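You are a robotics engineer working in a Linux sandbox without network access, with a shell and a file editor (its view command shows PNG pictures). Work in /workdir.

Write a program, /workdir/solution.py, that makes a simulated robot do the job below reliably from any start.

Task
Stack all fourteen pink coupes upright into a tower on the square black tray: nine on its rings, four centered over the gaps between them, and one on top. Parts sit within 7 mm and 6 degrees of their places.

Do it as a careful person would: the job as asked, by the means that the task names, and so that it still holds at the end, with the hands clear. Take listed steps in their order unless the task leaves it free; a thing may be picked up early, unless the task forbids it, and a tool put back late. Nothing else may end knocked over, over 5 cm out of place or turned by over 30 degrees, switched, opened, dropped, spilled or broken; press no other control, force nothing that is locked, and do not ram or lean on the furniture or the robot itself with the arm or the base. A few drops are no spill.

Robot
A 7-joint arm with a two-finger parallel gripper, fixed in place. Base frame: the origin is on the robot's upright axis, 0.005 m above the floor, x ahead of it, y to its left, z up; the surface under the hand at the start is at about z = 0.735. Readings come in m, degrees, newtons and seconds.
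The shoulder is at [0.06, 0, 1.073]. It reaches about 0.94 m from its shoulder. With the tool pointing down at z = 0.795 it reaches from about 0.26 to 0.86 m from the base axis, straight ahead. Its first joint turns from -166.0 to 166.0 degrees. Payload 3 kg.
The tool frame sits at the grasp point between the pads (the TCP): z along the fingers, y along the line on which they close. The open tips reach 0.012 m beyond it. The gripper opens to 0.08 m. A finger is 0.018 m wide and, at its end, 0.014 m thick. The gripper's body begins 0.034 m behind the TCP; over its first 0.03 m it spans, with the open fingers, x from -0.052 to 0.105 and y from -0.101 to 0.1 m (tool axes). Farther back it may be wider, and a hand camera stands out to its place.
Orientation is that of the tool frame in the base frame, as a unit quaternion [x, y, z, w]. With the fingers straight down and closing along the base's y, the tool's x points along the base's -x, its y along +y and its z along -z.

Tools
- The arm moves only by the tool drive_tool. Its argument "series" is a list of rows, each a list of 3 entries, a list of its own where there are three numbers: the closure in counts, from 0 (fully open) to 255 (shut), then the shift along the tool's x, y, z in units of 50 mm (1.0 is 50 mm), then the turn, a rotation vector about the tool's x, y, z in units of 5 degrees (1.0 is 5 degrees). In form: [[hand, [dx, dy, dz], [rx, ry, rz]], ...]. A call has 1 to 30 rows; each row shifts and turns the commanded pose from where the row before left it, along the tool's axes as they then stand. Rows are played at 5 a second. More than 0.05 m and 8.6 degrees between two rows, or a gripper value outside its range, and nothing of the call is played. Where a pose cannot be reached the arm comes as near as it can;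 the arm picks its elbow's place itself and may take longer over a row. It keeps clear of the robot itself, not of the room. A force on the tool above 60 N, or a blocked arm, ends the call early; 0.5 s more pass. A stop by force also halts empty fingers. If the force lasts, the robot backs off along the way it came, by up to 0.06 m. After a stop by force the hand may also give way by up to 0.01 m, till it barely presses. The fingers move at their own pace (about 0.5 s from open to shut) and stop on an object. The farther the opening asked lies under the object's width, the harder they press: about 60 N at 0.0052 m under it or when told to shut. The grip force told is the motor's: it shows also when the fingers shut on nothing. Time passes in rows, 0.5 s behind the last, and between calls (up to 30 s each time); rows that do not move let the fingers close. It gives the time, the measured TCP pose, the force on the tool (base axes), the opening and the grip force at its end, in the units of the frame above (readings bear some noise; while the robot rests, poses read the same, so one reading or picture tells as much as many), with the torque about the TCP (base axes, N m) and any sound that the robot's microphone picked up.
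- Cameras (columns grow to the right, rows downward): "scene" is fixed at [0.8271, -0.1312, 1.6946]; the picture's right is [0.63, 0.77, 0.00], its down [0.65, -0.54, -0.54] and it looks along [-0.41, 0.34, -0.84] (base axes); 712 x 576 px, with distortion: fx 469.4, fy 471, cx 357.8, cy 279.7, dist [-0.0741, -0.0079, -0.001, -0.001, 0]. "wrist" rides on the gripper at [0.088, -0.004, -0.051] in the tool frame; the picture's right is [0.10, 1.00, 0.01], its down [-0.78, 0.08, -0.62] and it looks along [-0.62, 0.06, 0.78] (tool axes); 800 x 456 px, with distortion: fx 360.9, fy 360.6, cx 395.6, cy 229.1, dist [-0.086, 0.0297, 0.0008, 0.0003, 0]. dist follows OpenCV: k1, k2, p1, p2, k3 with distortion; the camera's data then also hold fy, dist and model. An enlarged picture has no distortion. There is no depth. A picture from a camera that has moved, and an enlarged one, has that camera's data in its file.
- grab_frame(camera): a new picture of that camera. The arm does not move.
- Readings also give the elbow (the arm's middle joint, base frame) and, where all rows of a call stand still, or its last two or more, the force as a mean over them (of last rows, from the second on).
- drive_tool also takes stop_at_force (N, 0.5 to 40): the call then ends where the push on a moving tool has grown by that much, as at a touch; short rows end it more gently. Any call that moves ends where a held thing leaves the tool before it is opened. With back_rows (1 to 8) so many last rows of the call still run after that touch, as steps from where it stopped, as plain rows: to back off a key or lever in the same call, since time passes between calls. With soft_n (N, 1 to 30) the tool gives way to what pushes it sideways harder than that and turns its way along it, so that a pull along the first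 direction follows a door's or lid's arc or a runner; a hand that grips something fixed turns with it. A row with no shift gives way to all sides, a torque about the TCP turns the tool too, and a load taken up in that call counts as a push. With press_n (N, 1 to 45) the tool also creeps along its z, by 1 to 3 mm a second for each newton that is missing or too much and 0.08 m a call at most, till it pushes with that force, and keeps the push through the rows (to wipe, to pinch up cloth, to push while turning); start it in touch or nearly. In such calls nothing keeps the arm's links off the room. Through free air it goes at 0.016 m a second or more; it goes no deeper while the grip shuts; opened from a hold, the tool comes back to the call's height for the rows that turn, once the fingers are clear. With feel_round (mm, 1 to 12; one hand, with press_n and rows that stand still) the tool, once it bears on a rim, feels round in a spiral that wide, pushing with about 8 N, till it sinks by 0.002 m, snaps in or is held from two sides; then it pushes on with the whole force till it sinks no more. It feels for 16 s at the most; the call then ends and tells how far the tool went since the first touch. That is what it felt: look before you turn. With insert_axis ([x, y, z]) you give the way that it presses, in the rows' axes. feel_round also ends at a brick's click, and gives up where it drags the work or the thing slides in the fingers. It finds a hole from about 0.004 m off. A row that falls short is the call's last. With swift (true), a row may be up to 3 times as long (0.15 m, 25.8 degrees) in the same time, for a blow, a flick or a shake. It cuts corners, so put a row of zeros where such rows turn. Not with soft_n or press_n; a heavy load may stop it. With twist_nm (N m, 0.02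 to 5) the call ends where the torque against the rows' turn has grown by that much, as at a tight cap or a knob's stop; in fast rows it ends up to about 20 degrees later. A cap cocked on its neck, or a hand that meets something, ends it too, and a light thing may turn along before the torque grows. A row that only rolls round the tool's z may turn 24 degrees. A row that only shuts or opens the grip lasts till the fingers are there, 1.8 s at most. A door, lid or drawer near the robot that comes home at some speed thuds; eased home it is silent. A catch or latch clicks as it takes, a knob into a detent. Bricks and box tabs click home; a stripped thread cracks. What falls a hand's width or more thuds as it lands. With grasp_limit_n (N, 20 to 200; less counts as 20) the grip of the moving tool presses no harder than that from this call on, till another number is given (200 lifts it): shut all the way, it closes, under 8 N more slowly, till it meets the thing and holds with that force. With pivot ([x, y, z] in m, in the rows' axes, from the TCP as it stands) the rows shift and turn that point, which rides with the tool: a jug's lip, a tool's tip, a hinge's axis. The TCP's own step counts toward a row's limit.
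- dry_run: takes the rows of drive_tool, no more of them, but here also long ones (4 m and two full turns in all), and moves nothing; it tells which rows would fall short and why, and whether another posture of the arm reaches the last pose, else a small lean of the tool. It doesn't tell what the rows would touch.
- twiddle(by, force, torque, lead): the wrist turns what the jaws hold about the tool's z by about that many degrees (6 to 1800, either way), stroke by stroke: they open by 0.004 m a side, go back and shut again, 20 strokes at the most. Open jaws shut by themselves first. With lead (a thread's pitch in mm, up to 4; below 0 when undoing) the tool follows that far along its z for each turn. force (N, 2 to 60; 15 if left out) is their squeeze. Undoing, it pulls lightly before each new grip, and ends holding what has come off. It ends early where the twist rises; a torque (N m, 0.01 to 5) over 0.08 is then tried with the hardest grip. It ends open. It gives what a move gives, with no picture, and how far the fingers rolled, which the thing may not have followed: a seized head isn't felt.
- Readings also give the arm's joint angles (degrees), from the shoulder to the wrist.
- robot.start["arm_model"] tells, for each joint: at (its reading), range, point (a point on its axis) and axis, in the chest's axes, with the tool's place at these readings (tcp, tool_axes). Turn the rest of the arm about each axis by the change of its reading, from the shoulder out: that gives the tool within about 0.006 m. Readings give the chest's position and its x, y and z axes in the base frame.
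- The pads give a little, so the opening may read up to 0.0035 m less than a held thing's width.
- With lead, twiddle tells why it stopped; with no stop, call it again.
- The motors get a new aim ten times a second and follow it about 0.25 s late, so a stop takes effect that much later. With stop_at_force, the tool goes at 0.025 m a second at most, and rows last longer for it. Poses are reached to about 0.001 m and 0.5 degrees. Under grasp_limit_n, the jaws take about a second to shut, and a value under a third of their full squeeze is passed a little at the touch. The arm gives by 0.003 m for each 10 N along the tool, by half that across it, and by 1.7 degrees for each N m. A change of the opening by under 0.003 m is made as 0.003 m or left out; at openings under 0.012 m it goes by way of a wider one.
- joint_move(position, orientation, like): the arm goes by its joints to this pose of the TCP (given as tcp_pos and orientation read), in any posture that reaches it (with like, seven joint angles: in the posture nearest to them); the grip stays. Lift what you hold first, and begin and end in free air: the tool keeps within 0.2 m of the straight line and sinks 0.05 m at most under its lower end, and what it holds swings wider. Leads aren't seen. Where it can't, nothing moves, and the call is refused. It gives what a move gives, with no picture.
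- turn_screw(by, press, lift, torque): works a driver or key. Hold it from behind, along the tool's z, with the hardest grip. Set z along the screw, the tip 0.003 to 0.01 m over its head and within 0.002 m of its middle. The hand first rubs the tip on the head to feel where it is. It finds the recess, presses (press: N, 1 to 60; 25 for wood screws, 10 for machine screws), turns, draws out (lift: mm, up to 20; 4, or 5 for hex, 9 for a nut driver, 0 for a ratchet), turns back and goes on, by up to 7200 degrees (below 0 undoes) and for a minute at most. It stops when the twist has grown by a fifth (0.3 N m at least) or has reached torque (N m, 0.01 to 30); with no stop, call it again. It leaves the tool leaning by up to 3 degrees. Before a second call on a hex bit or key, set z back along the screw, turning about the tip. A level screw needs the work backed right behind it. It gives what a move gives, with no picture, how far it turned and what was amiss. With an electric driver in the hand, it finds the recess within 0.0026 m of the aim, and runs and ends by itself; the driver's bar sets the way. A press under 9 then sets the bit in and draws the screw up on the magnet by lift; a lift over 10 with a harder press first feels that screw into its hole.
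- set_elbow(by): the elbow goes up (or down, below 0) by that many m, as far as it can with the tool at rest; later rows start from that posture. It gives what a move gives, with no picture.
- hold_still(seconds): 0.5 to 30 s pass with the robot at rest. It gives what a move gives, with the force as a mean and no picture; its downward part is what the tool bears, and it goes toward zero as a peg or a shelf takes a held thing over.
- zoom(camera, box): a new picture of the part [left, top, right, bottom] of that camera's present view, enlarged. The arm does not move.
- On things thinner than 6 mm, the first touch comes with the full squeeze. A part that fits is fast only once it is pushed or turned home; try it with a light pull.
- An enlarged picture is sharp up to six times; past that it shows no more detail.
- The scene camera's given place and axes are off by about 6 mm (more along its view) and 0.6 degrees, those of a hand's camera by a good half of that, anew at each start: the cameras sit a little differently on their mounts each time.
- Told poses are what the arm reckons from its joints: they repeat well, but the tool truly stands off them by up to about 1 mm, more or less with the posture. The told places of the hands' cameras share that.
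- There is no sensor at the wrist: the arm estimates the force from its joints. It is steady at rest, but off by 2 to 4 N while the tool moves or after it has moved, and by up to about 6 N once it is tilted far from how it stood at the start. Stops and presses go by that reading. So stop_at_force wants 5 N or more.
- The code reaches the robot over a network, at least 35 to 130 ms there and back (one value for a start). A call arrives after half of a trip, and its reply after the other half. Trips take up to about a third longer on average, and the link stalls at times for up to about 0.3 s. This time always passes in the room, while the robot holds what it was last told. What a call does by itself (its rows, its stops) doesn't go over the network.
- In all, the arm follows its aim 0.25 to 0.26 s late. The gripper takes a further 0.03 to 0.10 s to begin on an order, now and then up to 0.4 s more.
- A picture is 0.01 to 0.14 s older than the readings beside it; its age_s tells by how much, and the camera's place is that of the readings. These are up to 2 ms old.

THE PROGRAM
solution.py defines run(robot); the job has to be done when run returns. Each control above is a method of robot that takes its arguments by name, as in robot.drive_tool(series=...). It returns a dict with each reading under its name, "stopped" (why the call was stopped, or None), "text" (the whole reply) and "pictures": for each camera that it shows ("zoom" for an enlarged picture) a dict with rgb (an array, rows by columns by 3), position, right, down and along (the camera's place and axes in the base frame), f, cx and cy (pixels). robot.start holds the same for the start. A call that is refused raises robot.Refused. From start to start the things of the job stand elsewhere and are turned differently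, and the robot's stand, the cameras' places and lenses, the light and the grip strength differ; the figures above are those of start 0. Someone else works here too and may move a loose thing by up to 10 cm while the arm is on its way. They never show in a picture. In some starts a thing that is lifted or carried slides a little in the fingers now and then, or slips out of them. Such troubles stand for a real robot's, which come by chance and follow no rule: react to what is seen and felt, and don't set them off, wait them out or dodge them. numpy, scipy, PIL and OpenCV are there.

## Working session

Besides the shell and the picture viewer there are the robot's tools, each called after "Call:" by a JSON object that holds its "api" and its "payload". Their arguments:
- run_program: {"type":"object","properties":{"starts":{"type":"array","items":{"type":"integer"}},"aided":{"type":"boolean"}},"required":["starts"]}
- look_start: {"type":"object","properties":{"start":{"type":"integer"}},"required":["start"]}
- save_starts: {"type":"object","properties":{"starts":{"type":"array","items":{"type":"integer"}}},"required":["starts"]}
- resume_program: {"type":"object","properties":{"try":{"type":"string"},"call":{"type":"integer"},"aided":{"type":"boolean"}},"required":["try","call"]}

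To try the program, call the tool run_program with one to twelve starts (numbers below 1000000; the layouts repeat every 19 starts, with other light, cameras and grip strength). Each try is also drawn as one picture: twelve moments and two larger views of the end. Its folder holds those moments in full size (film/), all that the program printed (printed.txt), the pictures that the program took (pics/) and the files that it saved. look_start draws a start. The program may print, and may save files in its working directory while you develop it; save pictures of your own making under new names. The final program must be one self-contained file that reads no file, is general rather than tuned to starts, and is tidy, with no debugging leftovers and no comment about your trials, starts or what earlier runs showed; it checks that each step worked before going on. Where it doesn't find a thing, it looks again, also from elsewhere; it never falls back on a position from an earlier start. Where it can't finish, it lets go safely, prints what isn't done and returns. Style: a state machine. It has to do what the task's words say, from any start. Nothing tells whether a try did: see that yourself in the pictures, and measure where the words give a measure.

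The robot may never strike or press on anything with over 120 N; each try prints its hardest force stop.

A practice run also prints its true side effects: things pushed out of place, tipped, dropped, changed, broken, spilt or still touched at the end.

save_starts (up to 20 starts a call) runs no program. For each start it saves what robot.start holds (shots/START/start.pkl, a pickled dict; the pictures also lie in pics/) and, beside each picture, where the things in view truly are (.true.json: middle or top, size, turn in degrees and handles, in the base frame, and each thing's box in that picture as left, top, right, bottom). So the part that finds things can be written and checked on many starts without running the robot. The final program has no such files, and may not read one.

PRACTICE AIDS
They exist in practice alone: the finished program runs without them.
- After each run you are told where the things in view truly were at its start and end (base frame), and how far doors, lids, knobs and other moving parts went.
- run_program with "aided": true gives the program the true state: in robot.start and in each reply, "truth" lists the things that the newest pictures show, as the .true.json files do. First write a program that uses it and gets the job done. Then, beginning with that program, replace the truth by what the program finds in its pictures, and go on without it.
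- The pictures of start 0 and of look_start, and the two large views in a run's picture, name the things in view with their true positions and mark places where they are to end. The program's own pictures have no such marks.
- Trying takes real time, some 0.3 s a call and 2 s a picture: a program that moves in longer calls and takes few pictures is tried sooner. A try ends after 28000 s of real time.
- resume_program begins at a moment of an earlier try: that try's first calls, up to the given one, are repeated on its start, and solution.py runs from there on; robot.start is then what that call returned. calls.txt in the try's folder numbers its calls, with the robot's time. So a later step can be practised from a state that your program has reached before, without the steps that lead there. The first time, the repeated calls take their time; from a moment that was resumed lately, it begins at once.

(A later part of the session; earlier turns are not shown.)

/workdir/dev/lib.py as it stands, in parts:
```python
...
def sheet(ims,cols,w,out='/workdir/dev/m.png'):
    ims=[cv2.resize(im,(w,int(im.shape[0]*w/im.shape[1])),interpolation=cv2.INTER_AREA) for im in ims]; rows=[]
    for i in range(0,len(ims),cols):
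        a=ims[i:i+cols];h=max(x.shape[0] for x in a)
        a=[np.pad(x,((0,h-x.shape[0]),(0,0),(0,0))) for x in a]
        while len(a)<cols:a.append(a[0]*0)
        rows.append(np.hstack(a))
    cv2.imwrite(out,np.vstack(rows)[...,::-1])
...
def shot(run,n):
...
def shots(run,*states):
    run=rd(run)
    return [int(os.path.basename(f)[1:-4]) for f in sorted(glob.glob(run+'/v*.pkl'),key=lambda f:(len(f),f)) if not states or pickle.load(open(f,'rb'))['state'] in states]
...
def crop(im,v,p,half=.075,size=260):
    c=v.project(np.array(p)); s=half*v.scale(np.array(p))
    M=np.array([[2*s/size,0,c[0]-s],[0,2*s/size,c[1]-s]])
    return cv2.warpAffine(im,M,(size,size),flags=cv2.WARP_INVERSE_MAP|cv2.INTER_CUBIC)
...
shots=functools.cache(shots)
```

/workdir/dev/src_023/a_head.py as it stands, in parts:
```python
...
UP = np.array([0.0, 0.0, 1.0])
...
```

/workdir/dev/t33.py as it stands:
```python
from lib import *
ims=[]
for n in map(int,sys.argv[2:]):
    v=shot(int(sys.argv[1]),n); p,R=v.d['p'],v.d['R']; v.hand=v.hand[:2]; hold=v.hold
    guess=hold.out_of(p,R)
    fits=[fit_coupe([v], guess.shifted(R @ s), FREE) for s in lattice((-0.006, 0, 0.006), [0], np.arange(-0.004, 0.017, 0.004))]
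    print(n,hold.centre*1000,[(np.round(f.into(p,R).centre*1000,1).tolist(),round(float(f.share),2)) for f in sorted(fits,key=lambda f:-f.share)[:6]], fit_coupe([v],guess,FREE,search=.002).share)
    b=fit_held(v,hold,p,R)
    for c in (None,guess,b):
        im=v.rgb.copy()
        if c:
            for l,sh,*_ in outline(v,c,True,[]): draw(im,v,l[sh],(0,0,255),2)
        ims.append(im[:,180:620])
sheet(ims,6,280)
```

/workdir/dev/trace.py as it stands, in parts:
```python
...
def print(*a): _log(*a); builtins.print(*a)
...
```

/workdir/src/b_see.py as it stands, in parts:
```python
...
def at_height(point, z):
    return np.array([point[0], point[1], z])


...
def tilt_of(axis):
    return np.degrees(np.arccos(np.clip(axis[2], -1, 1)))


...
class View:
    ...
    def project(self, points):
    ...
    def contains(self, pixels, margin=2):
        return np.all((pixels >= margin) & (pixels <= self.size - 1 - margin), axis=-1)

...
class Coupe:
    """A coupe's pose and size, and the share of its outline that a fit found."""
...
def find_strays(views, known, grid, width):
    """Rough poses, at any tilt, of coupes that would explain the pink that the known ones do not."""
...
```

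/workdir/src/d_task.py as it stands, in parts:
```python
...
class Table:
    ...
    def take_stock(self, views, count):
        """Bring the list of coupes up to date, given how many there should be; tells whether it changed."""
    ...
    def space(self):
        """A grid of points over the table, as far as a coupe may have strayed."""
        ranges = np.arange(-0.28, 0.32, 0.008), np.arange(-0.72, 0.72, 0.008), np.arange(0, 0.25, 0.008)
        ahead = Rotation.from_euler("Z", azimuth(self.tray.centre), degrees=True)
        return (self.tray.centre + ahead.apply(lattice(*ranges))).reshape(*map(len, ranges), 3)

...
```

Call:
{"api": "run_program", "payload": {"starts": [63,69,70,71,72,73,74,75], "aided": true}}

```text
start 63: the program ran to its end; ended at 622 s after 374 calls; force stops 0; side effects: none; picture: runs/024_start63/film.png
truly, at the start (base frame, m): square drip tray middle [0.466, 0.355, 0.753], turned -48.0 degrees; tasting coupe middle [0.167, 0.709, 0.79], turned -51.0 degrees; tasting coupe middle [0.165, 0.634, 0.79], turned -40.0 degrees; tasting coupe middle [0.238, 0.633, 0.79], turned -126.0 degrees; tasting coupe middle [0.222, 0.551, 0.79], turned 125.0 degrees; tasting coupe middle [0.288, 0.581, 0.79], turned -68.0 degrees; tasting coupe middle [0.281, 0.472, 0.79], turned -59.0 degrees; tasting coupe middle [0.362, 0.489, 0.79], turned -60.0 degrees; tasting coupe middle [0.671, 0.236, 0.79], turned -74.0 degrees; tasting coupe middle [0.622, 0.174, 0.79], turned 88.0 degrees; tasting coupe middle [0.727, 0.171, 0.79], turned -77.0 degrees; tasting coupe middle [0.669, 0.116, 0.79], turned -56.0 degrees; tasting coupe middle [0.755, 0.1, 0.79], turned -4.0 degrees; tasting coupe middle [0.742, 0.029, 0.79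], turned -136.0 degrees; tasting coupe middle [0.817, 0.038, 0.79], turned 48.0 degrees; gold z letter middle [0.5, 0.575, 0.78], turned -50.0 degrees
truly, at the end (base frame, m): square drip tray middle [0.466, 0.355, 0.753], turned -48.0 degrees; tasting coupe middle [0.463, 0.309, 0.866], turned -7.0 degrees; tasting coupe middle [0.51, 0.351, 0.866], turned 10.0 degrees; tasting coupe middle [0.461, 0.266, 0.789], turned -82.0 degrees; tasting coupe middle [0.42, 0.313, 0.789], turned 125.0 degrees; tasting coupe middle [0.554, 0.349, 0.789], turned 16.0 degrees; tasting coupe middle [0.512, 0.397, 0.789], turned -59.0 degrees; tasting coupe middle [0.466, 0.354, 0.789], turned -61.0 degrees; tasting coupe middle [0.424, 0.401, 0.789], turned -123.0 degrees; tasting coupe middle [0.508, 0.309, 0.789], turned 8.0 degrees; tasting coupe middle [0.378, 0.359, 0.789], turned -51.0 degrees; tasting coupe middle [0.47, 0.443, 0.789], turned -101.0 degrees; tasting coupe middle [0.469, 0.399, 0.866], turned -4.0 degrees; tasting coupe middle [0.423, 0.357, 0.866], turned -136.0 degrees; tasting coupe middle [0.467, 0.355, 0.943], turned 49.0 degrees
drop at 2 call 79
drop at 6 call 171
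The tower stands.
FIN1 CAL1 SUR6 CHO18 APP16 GRA16 CAR16 SET14 REL14 REC2 FIN1
WORST 2.1 0

start 69: the program ran to its end; ended at 1090 s after 638 calls; force stops 0; side effects: none; picture: runs/024_start69/film.png
truly, at the start (base frame, m): square drip tray middle [0.464, 0.45, 0.751], turned -53.0 degrees; tasting coupe middle [0.213, 0.846, 0.789], turned -119.0 degrees; tasting coupe middle [0.179, 0.763, 0.789], turned 49.0 degrees; tasting coupe middle [0.256, 0.778, 0.789], turned -97.0 degrees; tasting coupe middle [0.239, 0.698, 0.789], turned 130.0 degrees; tasting coupe middle [0.328, 0.724, 0.789], turned 104.0 degrees; tasting coupe middle [0.308, 0.64, 0.789], turned 80.0 degrees; tasting coupe middle [0.393, 0.667, 0.789], turned 91.0 degrees; tasting coupe middle [0.642, 0.314, 0.789], turned 108.0 degrees; tasting coupe middle [0.605, 0.252, 0.789], turned -103.0 degrees; tasting coupe middle [0.694, 0.235, 0.789], turned 161.0 degrees; tasting coupe middle [0.644, 0.16, 0.789], turned 22.0 degrees; tasting coupe middle [0.735, 0.155, 0.789], turned -148.0 degrees; tasting coupe middle [0.674, 0.084, 0.789], turned 79.0 degrees; tasting coupe middle [0.76, 0.081, 0.789], turned -35.0 degrees; serving tray middle [0.675, 0.192, 0.751], turned -64.0 degrees
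truly, at the end (base frame, m): square drip tray middle [0.464, 0.45, 0.751], turned -53.0 degrees; tasting coupe middle [0.417, 0.454, 0.867], turned -129.0 degrees; tasting coupe middle [0.553, 0.437, 0.788], turned 0.0 degrees; tasting coupe middle [0.509, 0.443, 0.867], turned -67.0 degrees; tasting coupe middle [0.452, 0.36, 0.788], turned -9.0 degrees; tasting coupe middle [0.471, 0.494, 0.867], turned 69.0 degrees; tasting coupe middle [0.466, 0.45, 0.945], turned -25.0 degrees; tasting coupe middle [0.413, 0.411, 0.788], turned 36.0 degrees; tasting coupe middle [0.464, 0.449, 0.788], turned 108.0 degrees; tasting coupe middle [0.514, 0.487, 0.788], turned -103.0 degrees; tasting coupe middle [0.425, 0.501, 0.788], turned 77.0 degrees; tasting coupe middle [0.503, 0.399, 0.788], turned 51.0 degrees; tasting coupe middle [0.458, 0.405, 0.867], turned -86.0 degrees; tasting coupe middle [0.476, 0.539, 0.788], turned 20.0 degrees; tasting coupe middle [0.374, 0.461, 0.788], turned 0.0 degrees
drop at 2 call 81
drop at 5 call 230
The tower stands.
FIN1 CAL1 SUR14 CHO26 APP24 GRA19 CAR29 SET27 REL17 REC7 FIN1
WORST 3.5 0

start 70: the program ran to its end; ended at 1498 s after 851 calls; force stops 0; side effects: none; picture: runs/024_start70/film.png
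truly, at the start (base frame, m): square drip tray middle [0.414, 0.295, 0.754], turned -55.0 degrees; tasting coupe middle [0.156, 0.672, 0.793], turned 89.0 degrees; tasting coupe middle [0.101, 0.604, 0.793], turned 14.0 degrees; tasting coupe middle [0.211, 0.616, 0.793], turned 73.0 degrees; tasting coupe middle [0.168, 0.515, 0.793], turned -160.0 degrees; tasting coupe middle [0.252, 0.532, 0.793], turned -11.0 degrees; tasting coupe middle [0.227, 0.457, 0.793], turned -141.0 degrees; tasting coupe middle [0.319, 0.476, 0.793], turned -77.0 degrees; tasting coupe middle [0.577, 0.14, 0.793], turned -97.0 degrees; tasting coupe middle [0.55, 0.058, 0.793], turned -54.0 degrees; tasting coupe middle [0.63, 0.057, 0.793], turned 163.0 degrees; tasting coupe middle [0.605, -0.03, 0.793], turned 174.0 degrees; tasting coupe middle [0.685, 0.002, 0.793], turned 39.0 degrees; tasting coupe middle [0.675, -0.095, 0.793], turned 94.0 degrees; tasting coupe middle [0.767, -0.036, 0.793], turned 169.0 degrees; serving tray middle [0.189, 0.554, 0.754], turned -50.0 degrees
truly, at the end (base frame, m): square drip tray middle [0.357, 0.3, 0.754], turned -56.0 degrees; tasting coupe middle [0.32, 0.354, 0.792], turned 34.0 degrees; tasting coupe middle [0.357, 0.3, 0.952], turned 61.0 degrees; tasting coupe middle [0.365, 0.344, 0.872], turned 130.0 degrees; tasting coupe middle [0.304, 0.263, 0.792], turned -160.0 degrees; tasting coupe middle [0.348, 0.255, 0.872], turned -29.0 degrees; tasting coupe middle [0.411, 0.336, 0.792], turned -171.0 degrees; tasting coupe middle [0.312, 0.308, 0.872], turned -92.0 degrees; tasting coupe middle [0.393, 0.245, 0.792], turned -56.0 degrees; tasting coupe middle [0.375, 0.39, 0.792], turned -20.0 degrees; tasting coupe middle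 [0.447, 0.283, 0.792], turned 72.0 degrees; tasting coupe middle [0.266, 0.316, 0.792], turned 119.0 degrees; tasting coupe middle [0.34, 0.21, 0.792], turned -16.0 degrees; tasting coupe middle [0.403, 0.29, 0.872], turned 134.0 degrees; tasting coupe middle [0.356, 0.3, 0.792], turned -51.0 degrees
drop at 6 call 170
drop at 9 call 266
The tower stands.
FIN2 CAL2 SUR14 CHO35 APP33 GRA33 CAR31 SET29 REL28 REC6 FIN1
WORST 1.8 0

start 71: the program ran to its end; ended at 643 s after 389 calls; force stops 0; side effects: none; picture: runs/024_start71/film.png
truly, at the start (base frame, m): square drip tray middle [0.491, 0.477, 0.754], turned -31.0 degrees; tasting coupe middle [0.103, 0.78, 0.792], turned -123.0 degrees; tasting coupe middle [0.109, 0.697, 0.792], turned 77.0 degrees; tasting coupe middle [0.167, 0.741, 0.792], turned -102.0 degrees; tasting coupe middle [0.177, 0.668, 0.792], turned -86.0 degrees; tasting coupe middle [0.269, 0.685, 0.792], turned -121.0 degrees; tasting coupe middle [0.231, 0.606, 0.792], turned 5.0 degrees; tasting coupe middle [0.334, 0.639, 0.792], turned -92.0 degrees; tasting coupe middle [0.684, 0.332, 0.792], turned 46.0 degrees; tasting coupe middle [0.628, 0.257, 0.792], turned 124.0 degrees; tasting coupe middle [0.733, 0.246, 0.792], turned -176.0 degrees; tasting coupe middle [0.682, 0.183, 0.792], turned -49.0 degrees; tasting coupe middle [0.795, 0.204, 0.792], turned 96.0 degrees; tasting coupe middle [0.753, 0.118, 0.792], turned 32.0 degrees; tasting coupe middle [0.84, 0.115, 0.792], turned -68.0 degrees; serving tray middle [0.727, 0.198, 0.753], turned -49.0 degrees
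truly, at the end (base frame, m): square drip tray middle [0.491, 0.477, 0.754], turned -31.0 degrees; tasting coupe middle [0.491, 0.478, 0.951], turned -122.0 degrees; tasting coupe middle [0.402, 0.454, 0.791], turned 54.0 degrees; tasting coupe middle [0.48, 0.522, 0.871], turned -72.0 degrees; tasting coupe middle [0.58, 0.5, 0.791], turned 180.0 degrees; tasting coupe middle [0.547, 0.444, 0.791], turned -161.0 degrees; tasting coupe middle [0.458, 0.421, 0.791], turned -15.0 degrees; tasting coupe middle [0.523, 0.533, 0.791], turned -61.0 degrees; tasting coupe middle [0.491, 0.476, 0.791], turned 51.0 degrees; tasting coupe middle [0.435, 0.51, 0.791], turned 85.0 degrees; tasting coupe middle [0.536, 0.488, 0.871], turned -84.0 degrees; tasting coupe middle [0.468, 0.565, 0.791], turned -84.0 degrees; tasting coupe middle [0.447, 0.466, 0.871], turned 94.0 degrees; tasting coupe middle [0.513, 0.388, 0.791], turned -1.0 degrees; tasting coupe middle [0.502, 0.433, 0.871], turned -103.0 degrees
drop at 7 call 166
drop at 10 call 253
The tower stands.
FIN1 CAL1 SUR7 CHO19 APP17 GRA16 CAR16 SET14 REL14 REC3 FIN1
WORST 1.5 0

start 72: the program ran to its end; ended at 900 s after 481 calls; force stops 0; side effects: none; picture: runs/024_start72/film.png
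truly, at the start (base frame, m): square drip tray middle [0.543, 0.353, 0.745], turned -54.0 degrees; tasting coupe middle [0.201, 0.696, 0.784], turned -92.0 degrees; tasting coupe middle [0.149, 0.606, 0.784], turned 164.0 degrees; tasting coupe middle [0.248, 0.628, 0.784], turned 71.0 degrees; tasting coupe middle [0.22, 0.54, 0.784], turned -14.0 degrees; tasting coupe middle [0.305, 0.566, 0.784], turned 128.0 degrees; tasting coupe middle [0.296, 0.457, 0.784], turned -169.0 degrees; tasting coupe middle [0.37, 0.482, 0.784], turned 7.0 degrees; tasting coupe middle [0.694, 0.223, 0.784], turned -31.0 degrees; tasting coupe middle [0.643, 0.159, 0.784], turned -132.0 degrees; tasting coupe middle [0.743, 0.164, 0.784], turned 97.0 degrees; tasting coupe middle [0.723, 0.06, 0.784], turned -105.0 degrees; tasting coupe middle [0.807, 0.075, 0.784], turned 138.0 degrees; tasting coupe middle [0.775, 0.002, 0.784], turned -109.0 degrees; tasting coupe middle [0.853, 0.001, 0.784], turned 103.0 degrees; gold z letter middle [0.525, 0.573, 0.776], turned -47.0 degrees
truly, at the end (base frame, m): square drip tray middle [0.543, 0.353, 0.745], turned -54.0 degrees; tasting coupe middle [0.498, 0.361, 0.862], turned -90.0 degrees; tasting coupe middle [0.587, 0.343, 0.862], turned -145.0 degrees; tasting coupe middle [0.55, 0.399, 0.862], turned 41.0 degrees; tasting coupe middle [0.58, 0.3, 0.783], turned 122.0 degrees; tasting coupe middle [0.304, 0.461, 0.784], turned 169.0 degrees; tasting coupe middle [0.541, 0.352, 0.783], turned -168.0 degrees; tasting coupe middle [0.632, 0.337, 0.783], turned 57.0 degrees; tasting coupe middle [0.453, 0.367, 0.783], turned -155.0 degrees; tasting coupe middle [0.595, 0.39, 0.783], turned -132.0 degrees; tasting coupe middle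 [0.504, 0.405, 0.783], turned 52.0 degrees; tasting coupe middle [0.49, 0.313, 0.783], turned -30.0 degrees; tasting coupe middle [0.556, 0.443, 0.783], turned 73.0 degrees; tasting coupe middle [0.528, 0.262, 0.783], turned -152.0 degrees; tasting coupe middle [0.535, 0.308, 0.862], turned 60.0 degrees
drop at 2 call 79
drop at 5 call 207
Not done: 1 of the tower's places lack an upright coupe.
FIN1 CAL1 SUR6 CHO18 APP17 GRA16 CAR17 SET15 REL14 REC3 FIN1
WORST 91.8 0

start 73: the program ran to its end; ended at 871 s after 503 calls; force stops 0; side effects: none; picture: runs/024_start73/film.png
truly, at the start (base frame, m): square drip tray middle [0.362, 0.358, 0.745], turned -61.0 degrees; tasting coupe middle [0.034, 0.677, 0.781], turned -177.0 degrees; tasting coupe middle [0.021, 0.573, 0.781], turned -112.0 degrees; tasting coupe middle [0.089, 0.61, 0.781], turned 56.0 degrees; tasting coupe middle [0.072, 0.527, 0.781], turned 107.0 degrees; tasting coupe middle [0.142, 0.556, 0.781], turned 78.0 degrees; tasting coupe middle [0.142, 0.489, 0.781], turned -17.0 degrees; tasting coupe middle [0.238, 0.518, 0.781], turned 53.0 degrees; tasting coupe middle [0.5, 0.213, 0.781], turned 71.0 degrees; tasting coupe middle [0.516, 0.136, 0.781], turned -125.0 degrees; tasting coupe middle [0.58, 0.188, 0.781], turned 24.0 degrees; tasting coupe middle [0.576, 0.088, 0.781], turned 75.0 degrees; tasting coupe middle [0.662, 0.137, 0.781], turned -148.0 degrees; tasting coupe middle [0.672, 0.068, 0.781], turned 77.0 degrees; tasting coupe middle [0.746, 0.078, 0.781], turned 97.0 degrees; serving tray middle [0.098, 0.565, 0.746], turned -37.0 degrees
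truly, at the end (base frame, m): square drip tray middle [0.362, 0.358, 0.745], turned -61.0 degrees; tasting coupe middle [0.402, 0.345, 0.852], turned -146.0 degrees; tasting coupe middle [0.34, 0.277, 0.78], turned -177.0 degrees; tasting coupe middle [0.442, 0.335, 0.78], turned -8.0 degrees; tasting coupe middle [0.281, 0.378, 0.78], turned 132.0 degrees; tasting coupe middle [0.363, 0.358, 0.924], turned 134.0 degrees; tasting coupe middle [0.391, 0.306, 0.78], turned -27.0 degrees; tasting coupe middle [0.415, 0.386, 0.78], turned 53.0 degrees; tasting coupe middle [0.361, 0.357, 0.78], turned 70.0 degrees; tasting coupe middle [0.31, 0.327, 0.78], turned -95.0 degrees; tasting coupe middle [0.333, 0.407, 0.78], turned 54.0 degrees; tasting coupe middle [0.384, 0.438, 0.78], turned 10.0 degrees; tasting coupe middle [0.35, 0.318, 0.852], turned 0.0 degrees; tasting coupe middle [0.371, 0.397, 0.852], turned 76.0 degrees; tasting coupe middle [0.32, 0.368, 0.852], turned 96.0 degrees
drop at 5 call 130
drop at 6 call 171
The tower stands.
FIN1 CAL1 SUR9 CHO22 APP20 GRA19 CAR20 SET18 REL17 REC3 FIN1
WORST 3.1 0

start 74: the program ran to its end; ended at 962 s after 572 calls; force stops 0; side effects: none; picture: runs/024_start74/film.png
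truly, at the start (base frame, m): square drip tray middle [0.394, 0.352, 0.753], turned -41.0 degrees; tasting coupe middle [0.095, 0.69, 0.79], turned 157.0 degrees; tasting coupe middle [0.069, 0.602, 0.79], turned 165.0 degrees; tasting coupe middle [0.144, 0.617, 0.79], turned -137.0 degrees; tasting coupe middle [0.13, 0.543, 0.79], turned 70.0 degrees; tasting coupe middle [0.217, 0.571, 0.79], turned -139.0 degrees; tasting coupe middle [0.192, 0.492, 0.79], turned -149.0 degrees; tasting coupe middle [0.283, 0.504, 0.79], turned 74.0 degrees; tasting coupe middle [0.527, 0.23, 0.79], turned -142.0 degrees; tasting coupe middle [0.524, 0.151, 0.79], turned 118.0 degrees; tasting coupe middle [0.6, 0.163, 0.79], turned -111.0 degrees; tasting coupe middle [0.572, 0.087, 0.79], turned 152.0 degrees; tasting coupe middle [0.662, 0.115, 0.79], turned -175.0 degrees; tasting coupe middle [0.653, 0.02, 0.79], turned -124.0 degrees; tasting coupe middle [0.714, 0.063, 0.79], turned 138.0 degrees; serving tray middle [0.601, 0.122, 0.753], turned -40.0 degrees
truly, at the end (base frame, m): square drip tray middle [0.359, 0.291, 0.753], turned -39.0 degrees; tasting coupe middle [0.316, 0.285, 0.866], turned -148.0 degrees; tasting coupe middle [0.369, 0.203, 0.789], turned 125.0 degrees; tasting coupe middle [0.447, 0.3, 0.789], turned -171.0 degrees; tasting coupe middle [0.348, 0.379, 0.789], turned 81.0 degrees; tasting coupe middle [0.363, 0.246, 0.866], turned 10.0 degrees; tasting coupe middle [0.36, 0.291, 0.943], turned -60.0 degrees; tasting coupe middle [0.398, 0.339, 0.789], turned 74.0 degrees; tasting coupe middle [0.359, 0.29, 0.789], turned -142.0 degrees; tasting coupe middle [0.31, 0.33, 0.789], turned 113.0 degrees; tasting coupe middle [0.32, 0.242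, 0.789], turned -82.0 degrees; tasting coupe middle [0.408, 0.252, 0.789], turned -153.0 degrees; tasting coupe middle [0.404, 0.296, 0.866], turned 139.0 degrees; tasting coupe middle [0.272, 0.28, 0.789], turned -74.0 degrees; tasting coupe middle [0.354, 0.336, 0.866], turned 98.0 degrees
drop at 3 call 118
drop at 5 call 242
The tower stands.
FIN2 CAL2 SUR10 CHO23 APP21 GRA20 CAR21 SET19 REL18 REC3 FIN1
WORST 1.9 0

start 75: the program ran to its end; ended at 1044 s after 629 calls; force stops 0; side effects: none; picture: runs/024_start75/film.png
truly, at the start (base frame, m): square drip tray middle [0.471, 0.378, 0.747], turned -44.0 degrees; tasting coupe middle [0.135, 0.723, 0.781], turned -129.0 degrees; tasting coupe middle [0.125, 0.652, 0.781], turned 157.0 degrees; tasting coupe middle [0.196, 0.678, 0.781], turned -5.0 degrees; tasting coupe middle [0.188, 0.586, 0.781], turned 129.0 degrees; tasting coupe middle [0.253, 0.611, 0.781], turned 62.0 degrees; tasting coupe middle [0.234, 0.525, 0.781], turned -100.0 degrees; tasting coupe middle [0.308, 0.529, 0.781], turned -100.0 degrees; tasting coupe middle [0.649, 0.291, 0.781], turned -26.0 degrees; tasting coupe middle [0.656, 0.195, 0.781], turned 75.0 degrees; tasting coupe middle [0.729, 0.264, 0.781], turned -127.0 degrees; tasting coupe middle [0.721, 0.152, 0.781], turned -93.0 degrees; tasting coupe middle [0.797, 0.185, 0.781], turned -42.0 degrees; tasting coupe middle [0.791, 0.113, 0.781], turned -2.0 degrees; tasting coupe middle [0.852, 0.141, 0.781], turned -124.0 degrees; serving tray middle [0.737, 0.186, 0.747], turned -41.0 degrees
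truly, at the end (base frame, m): square drip tray middle [0.471, 0.378, 0.747], turned -44.0 degrees; tasting coupe middle [0.472, 0.419, 0.849], turned -110.0 degrees; tasting coupe middle [0.472, 0.299, 0.779], turned -68.0 degrees; tasting coupe middle [0.471, 0.378, 0.918], turned -80.0 degrees; tasting coupe middle [0.552, 0.379, 0.779], turned 84.0 degrees; tasting coupe middle [0.432, 0.336, 0.779], turned 61.0 degrees; tasting coupe middle [0.512, 0.339, 0.779], turned -70.0 degrees; tasting coupe middle [0.431, 0.417, 0.779], turned 180.0 degrees; tasting coupe middle [0.471, 0.378, 0.779], turned -27.0 degrees; tasting coupe middle [0.511, 0.418, 0.779], turned 94.0 degrees; tasting coupe middle [0.392, 0.377, 0.779], turned -63.0 degrees; tasting coupe middle [0.47, 0.457, 0.779], turned -38.0 degrees; tasting coupe middle [0.511, 0.378, 0.849], turned 28.0 degrees; tasting coupe middle [0.471, 0.338, 0.849], turned -125.0 degrees; tasting coupe middle [0.431, 0.378, 0.849], turned -124.0 degrees
drop at 10 call 278
drop at 12 call 422
The tower stands.
FIN1 CAL1 SUR13 CHO24 APP22 GRA21 CAR23 SET20 REL18 REC5 FIN1
WORST 2.2 0
```

```bash
cd /workdir/dev; export OMP_NUM_THREADS=1; python3 st.py 72 69 | cut -c1-190; tail -42 ../runs/024_start72/log.txt | cut -c1-220
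```

```text
== 024_start72
78 INJECT row 8 of 17
78 coupe [0.564, 0.322, 0.772] 86
80 CARRY->RECOVER #80 drive t142 [589.7 321.3 932.5] F [0.0, -0.4, 0.5] op 0.0 35.9 injected
96 STOCK 14 changed True cpu 10.8 [523.9 310.9 773. ] t85 s0.42
102 coupe [0.582, 0.271, 0.772] 86
118 next_pick cpu 0.4 ([523.9 310.9 773. ] t85 s0.42, None, slant 40 twist 158 lean 45)
120 APPROACH->RECOVER fit [524.1 311.1 773. ] t85 s0.15 d [0.2 0.2 0. ]
137 STOCK 14 changed True cpu 8.9 [545.4 251.1 772.7] t85 s0.51
142 next_pick cpu 0.4 ([545.4 251.1 772.7] t85 s0.51, None, slant 40 twist 180 lean 45)
149 parking cpu 0.1 ([452.3 365.7 822.5] t0 s0.00, None, slant 40 twist -8 lean 40)
152 HOLD [-4.2 -2.4 -2.8] [-39.2 -1.7] 0.68
155 HOLD [-3.3 -2.2 -3.7] [-37.7 -1.2] 0.68
158 HOLD [-3.7 -2.3 -3.3] [-39.4 -2.2] 0.64
206 INJECT row 9 of 16
206 coupe [0.304, 0.461, 0.784] 180
208 CARRY->RECOVER #208 drive t366 [499. 379.4 931.7] F [-1.0, -1.2, -0.8] op 0.0 33.3 injected
224 STOCK 13 changed False cpu 9.7 
238 STOCK 13 changed False cpu 17.4 
252 STOCK 13 changed False cpu 24.2 
335 STOCK 13 changed False cpu 9.7 
349 STOCK 13 changed False cpu 18.8 
363 STOCK 13 changed False cpu 25.4 
405 SET_DOWN->CARRY HOLD [ 3. -0.6 -6.6] [0.2 0.2] 0.73
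449 STOCK 13 changed False cpu 11.4 
463 STOCK 13 changed False cpu 17.9 
477 STOCK 13 changed False cpu 20.3 
477 next_pick cpu 0.0 None
== 024_start69
80 INJECT row 8 of 11
80 coupe [0.328, 0.602, 0.778] 86
82 CARRY->RECOVER #82 drive t148 [424.6 498.6 938.5] F [-1.3, 1.9, 1.5] op 0.0 35.2 injected
98 STOCK 14 changed True cpu 11.6 [302.5 632.3 781.2] t86 s0.55
101 next_pick cpu 0.4 ([302.5 632.3 781.2] t86 s0.55, None, slant 104 twist 66 lean 21)
107 laying cpu 0.0 ([656.4 276. 779.3] t110 s0.00, None, slant 104 twist -96 lean 6)
116 coupe [0.644, 0.305, 0.778] 86
136 STOCK 14 changed True cpu 10.0 [662.2 270.2 781.7] t86 s0.63
138 CONTRADICTED->RECOVER CONTRADICTED
154 STOCK 14 changed True cpu 10.9 [662.3 270.3 781.7] t86 s0.64
156 CONTRADICTED->RECOVER CONTRADICTED
172 STOCK 14 changed False cpu 9.6 [662.1 270.1 781.8] t86 s0.62
229 INJECT row 8 of 18
229 coupe [0.658, 0.313, 0.778] 86
229 coupe [0.666, 0.202, 0.778] 86
231 CARRY->RECOVER #231 drive t414 [605. 347.4 938.3] F [-0.8, 1.6, -1.2] op 0.0 27.7 injected
249 STOCK 14 changed True cpu 11.4 [664.6 161.6 780.2] t85 s0.68|[676.6 279. 781.7] t86 s0.64
285 CONTRADICTED->RECOVER CONTRADICTED
302 STOCK 14 changed False cpu 11.3 [664.9 161.6 780.4] t85 s0.71|[676.9 279. 781.4] t86 s0.63
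321 CONTRADICTED->RECOVER CONTRADICTED
337 STOCK 14 changed False cpu 12.4 [664.8 161.7 780.6] t86 s0.72|[676.9 279.1 781.1] t86 s0.64
369 STOCK 14 changed False cpu 12.9 [664.8 161.6 780. ] t85 s0.70|[676.8 279.1 780.8] t86 s0.64
371 CONTRADICTED->RECOVER CONTRADICTED
387 STOCK 14 changed False cpu 12.4 [665.6 161.8 779.4] t85 s0.69|[677.4 279.3 780. ] t86 s0.61
432 SET_DOWN->CARRY HOLD [-6.2 -1.1 -1.6] [-25.2 -0.3] 0.56
435 SET_DOWN->CARRY HOLD [-1.4 0.1 -5.9] [-23. 0.1] 0.59
441 SET_DOWN->CARRY HOLD [-5.9 -0.6 -2. ] [-25.2 -0.2] 0.56
444 SET_DOWN->CARRY HOLD [-1.5 0.1 -5.7] [-23. 0.2] 0.60
450 SET_DOWN->CARRY HOLD [-6.1 -1.2 -1.9] [-25.1 -0.1] 0.59
453 SET_DOWN->CARRY HOLD [-1.4 0.3 -5.5] [-22.8 0.2] 0.61
459 SET_DOWN->CARRY HOLD [-5.9 -0.8 -1.9] [-24.9 -0.1] 0.60
462 SET_DOWN->CARRY HOLD [-1.4 0.2 -5.6] [-23. 0.2] 0.61
468 SET_DOWN->CARRY HOLD [-6.3 -0.7 -2. ] [-25. 0.1] 0.57
488 next_pick cpu 1.2 ([665.6 161.8 779.4] t85 s0.69, None, slant 40 twist -105 lean 46)
496 parking cpu 0.5 ([611.3 244.8 827.4] t0 s0.64, None, slant 40 twist 26 lean 40)
499 HOLD [ 0.6 -0. -5.1] [-35.9 -1.1] 0.86
499 SET_DOWN->CARRY HOLD [ 0.6 -0. -5.1] [-35.9 -1.1] 0.86
500 parking cpu 0.4 ([611.3 244.8 827.4] t0 s0.64, None, slant 39 twist 22 lean 39)
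502 HOLD [ 0.6 -0.2 -5.7] [-35.9 -1. ] 0.80
505 HOLD [ 0.3 0.3 -5.1] [-36.3 -0.8] 0.85
527 STOCK 14 changed True cpu 11.3 [676.6 278.9 782. ] t86 s0.58
559 STOCK 14 changed False cpu 11.3 [676.6 278.9 781.8] t86 s0.64
568 next_pick cpu 1.0 ([676.6 278.9 781.8] t86 s0.64, None, slant 48 twist -83 lean 39)
575 parking cpu 0.3 ([643.9 302.7 827.4] t0 s0.56, None, slant 48 twist 23 lean 48)
578 HOLD [-2.7 -0.2 -3.8] [-41.5 -0.1] 0.74
581 HOLD [-2.7 -0.1 -4.4] [-41.3 0. ] 0.85
619 next_pick cpu 0.0 None
634 next_pick cpu 0.0 None
  STOCK 13 changed False cpu 11.4 [594.1 388.5 822.5] t0 s0.73|[632.4 336.4 822.5] t0 s0.50|[453.6 367.  822.5] t0 s0.72|[541.  350.1 822.5] t0 s0.46|[503.3 403.8 822.5] t0 s0.50|[580.6 299.1 822.5] t0 s0.48|[490.1 311.1
  #450 drive t837 [ 183.7  653.4 1113.6] F [0.9, -0.6, 1.1] op 0.0693 0.1 q [ 62  44  33  50 -18 111  10] 
  #451 pic
  #452 drive t838 [ 278.2  562.  1114. ] F [0.0, -0.8, 0.4] op 0.0693 0.1 q [ 44  26  32  78 -10 100  10] 
  #453 pic
  #454 drive t840 [ 371.6  446.3 1113.6] F [-0.4, -1.1, 2.2] op 0.0693 0.1 q [31 12 27 95 -4 94  6] 
  #455 pic
  #456 drive t842 [ 465.8  328.2 1113.2] F [0.7, -1.3, 3.1] op 0.0693 0.0 q [ 21   7  19 101  -1  92   4] 
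  #457 pic
  #458 drive t843 [ 561.9  210.  1113.5] F [1.0, -1.2, 0.5] op 0.0693 0.1 q [12 11 11 96 -1 93  4] 
  #459 pic
  #460 drive t845 [ 656.5   89.  1113.7] F [1.0, 1.2, 1.2] op 0.0693 0.0 q [ 5 23  4 79 -1 98  3] 
  #461 pic
  #462 drive t847 [ 725.1  -31.8 1114. ] F [1.7, 0.5, 2.7] op 0.0693 0.1 q [ -3  41   0  50   1 110   2] 
  #463 pic
  TRAY moved False [542.3 351.4 743.3] 36.0 64.39
  STOCK 13 changed False cpu 17.9 [594.1 388.5 822.5] t0 s0.73|[632.4 336.4 822.5] t0 s0.50|[453.6 367.  822.5] t0 s0.72|[541.  350.1 822.5] t0 s0.46|[503.3 403.8 822.5] t0 s0.50|[580.6 299.1 822.5] t0 s0.48|[490.1 311.1
  #464 drive t866 [ 799.7   96.9 1113.3] F [1.0, -2.1, 1.9] op 0.0693 0.0 q [ 6 41  3 52 -2 87  2] 
  #465 pic
  #466 drive t868 [ 741.2  204.3 1114.2] F [1.3, -0.3, 1.5] op 0.0693 0.1 q [12 30  6 70 -3 80  4] 
  #467 pic
  #468 drive t870 [ 653.7  306.  1113.3] F [1.4, -0.4, 1.7] op 0.0693 0.1 q [19 21 10 84 -4 75  5] 
  #469 pic
  #470 drive t872 [ 571.8  406.7 1113.3] F [-0.3, -0.9, 2.6] op 0.0693 0.1 q [25 18 16 88 -5 74  6] 
  #471 pic
  #472 drive t873 [ 492.7  509.3 1113.8] F [1.9, -1.8, 0.8] op 0.0693 0.0 q [33 22 20 84 -8 75  7] 
  #473 pic
  #474 drive t875 [ 415.   615.  1113.4] F [1.9, -1.0, 1.7] op 0.0693 0.0 q [ 44  32  24  70 -12  81   8] 
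  #475 pic
  #476 drive t876 [ 329.1  696.3 1113.5] F [2.4, -0.6, 1.9] op 0.0693 0.0 q [ 56  43  25  51 -17  88   8] 
  #477 pic
  TRAY moved False [542.3 351.4 743.3] 36.0 64.39
  STOCK 13 changed False cpu 20.3 [594.1 388.5 822.5] t0 s0.73|[632.4 336.4 822.5] t0 s0.50|[453.6 367.  822.5] t0 s0.72|[541.  350.1 822.5] t0 s0.46|[503.3 403.8 822.5] t0 s0.50|[580.6 299.1 822.5] t0 s0.48|[490.1 311.1
CHOOSE
  next_pick cpu 0.0 None
FINISH
Not done: 1 of the tower's places lack an upright coupe.
  #478 drive t897 [ 329.1  696.3 1113.4] F [2.8, -0.8, 2.1] op 0.0693 0.0 q [ 56  43  25  51 -17  88   8] 
  #479 drive t900 [ 368.4  268.1 1113.5] F [-0.1, -0.8, -0.2] op 0.0693 0.1 q [ 28 -30  12 142   7  62  -1] 
FIN1 CAL1 SUR6 CHO18 APP17 GRA16 CAR17 SET15 REL14 REC3 FIN1
ERRS [(2.2, 0), (1.0, 0), (1.1, 0), (1.2, 0), (2.1, 0), (1.3, 0), (2.1, 0), (0.4, 0), (1.0, 0), (1.0, 0), (3.1, 0), (1.0, 0), (1.0, 0), (91.8, 0)]
WORST 91.8 0
```

```bash
cd /workdir/dev; export OMP_NUM_THREADS=1; cat > t35.py <<'E'
from lib import *
run=72; ims=[]
for a in (209,436):
    vs=[shot(run,n) for n in [n for n in shots(run,'survey') if n>=a][:7]]; t=vs[0].table
    for c in t.coupes: c.share=.7
    F=[]; m=t.measure; t.measure=lambda v,g:(F.append((g,m(v,g))),F[-1][1])[1]
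    t.take_stock(vs,14); P=np.array([.304,.461,.784]); f=lambda c:'%s t%.0f s%.2f'%(c.centre*1000,tilt_of(c.axis),c.share)
    for g,s in F:
        if np.linalg.norm(g.centre-P)<.09: print(f(g),'->',f(s))
    print('strays',[f(g) for g in find_strays(vs,t.coupes,t.space(),t.width)])
    g=Coupe(at_height(P,t.floor+.001),-UP,t.width); s=m(vs,g); print('true',f(s))
    for v in vs:
        if v.contains(v.project(P)):
            im=v.rgb.copy(); ims.append(crop(im,v,P))
sheet(ims,6,260)
E
python3 t35.py; cp m.png /tmp/a.png; python3 t33.py 69 432 435 441 444
```

```text
[304.99 457.98 747.67] t162 s0.18 -> [305.05 458.62 749.04] t163 s0.21
[305.96 452.36 816.69] t0 s0.16 -> [308.14 455.63 818.08] t3 s0.20
[300.18 450.37 818.69] t0 s0.12 -> [303.06 456.47 815.01] t1 s0.20
strays ['[305.96 452.36 816.69] t0 s0.16', '[300.18 450.37 818.69] t0 s0.12', '[304.99 457.98 747.67] t162 s0.18', '[544.02 604.24 811.58] t46 s0.05', '[567.73 719.32 760.71] t135 s0.05', '[162.34 951.35 880.81] t52 s0.03', '[491.58 999.86 810.75] t64 s0.03', '[1044.33  152.16  869.79] t46 s0.04']
true [305.49 458.37 744.41] t179 s0.53
[304.99 457.98 747.67] t162 s0.18 -> [305.19 458.32 750.29] t163 s0.20
[305.96 452.36 816.69] t0 s0.17 -> [303.11 456.71 813.4 ] t1 s0.19
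strays ['[305.96 452.36 816.69] t0 s0.17', '[721.11 356.91 816.69] t0 s0.01', '[531.33 684.79 777.48] t86 s0.04', '[569.43 620.96 816.69] t0 s0.00', '[304.99 457.98 747.67] t162 s0.18', '[734.07 368.53 757.9 ] t140 s0.01', '[543.76 680.84 803.25] t61 s0.09', '[542.02 604.24 811.58] t46 s0.08', '[143.54 933.27 872.69] t74 s0.03', '[487.84 995.79 809.24] t61 s0.02', '[1034.91  153.78  860.16] t67 s0.05']
true [305.72 458.33 745.15] t179 s0.59
432 [-1.25  0.34 -5.66] [([-6.2, -1.1, -1.6], 0.58), ([-6.3, -1.1, -1.5], 0.56), ([-4.8, 0.6, -0.5], 0.5), ([3.2, 1.1, -13.3], 0.46), ([2.1, -0.7, -5.4], 0.45), ([-0.1, -0.6, -4.7], 0.44)] 0.5674157303370787
435 [-6.21 -1.1  -1.58] [([-6.0, -0.3, -1.1], 0.65), ([-5.0, -0.2, -2.0], 0.63), ([-3.2, -0.9, -4.9], 0.56), ([-3.0, -0.1, -3.3], 0.55), ([-6.4, -1.3, -1.3], 0.54), ([-12.7, -2.4, 2.2], 0.5)] 0.5161290322580645
441 [-1.42 -0.01 -5.62] [([-5.8, -0.5, -2.1], 0.56), ([3.7, -1.3, -6.5], 0.5), ([-7.4, -0.9, -1.1], 0.48), ([-2.2, 0.3, -1.8], 0.45), ([-4.3, -2.7, -9.2], 0.44), ([-0.1, -0.4, -4.7], 0.44)] 0.5698324022346368
444 [-5.91 -0.59 -1.95] [([-6.0, -0.7, -1.0], 0.63), ([-6.2, -0.6, -0.9], 0.62), ([-3.0, -0.8, -4.8], 0.59), ([-5.2, -0.8, -1.8], 0.59), ([-3.9, -0.1, -2.2], 0.57), ([-13.0, -2.3, 2.6], 0.47)] 0.582010582010582
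```

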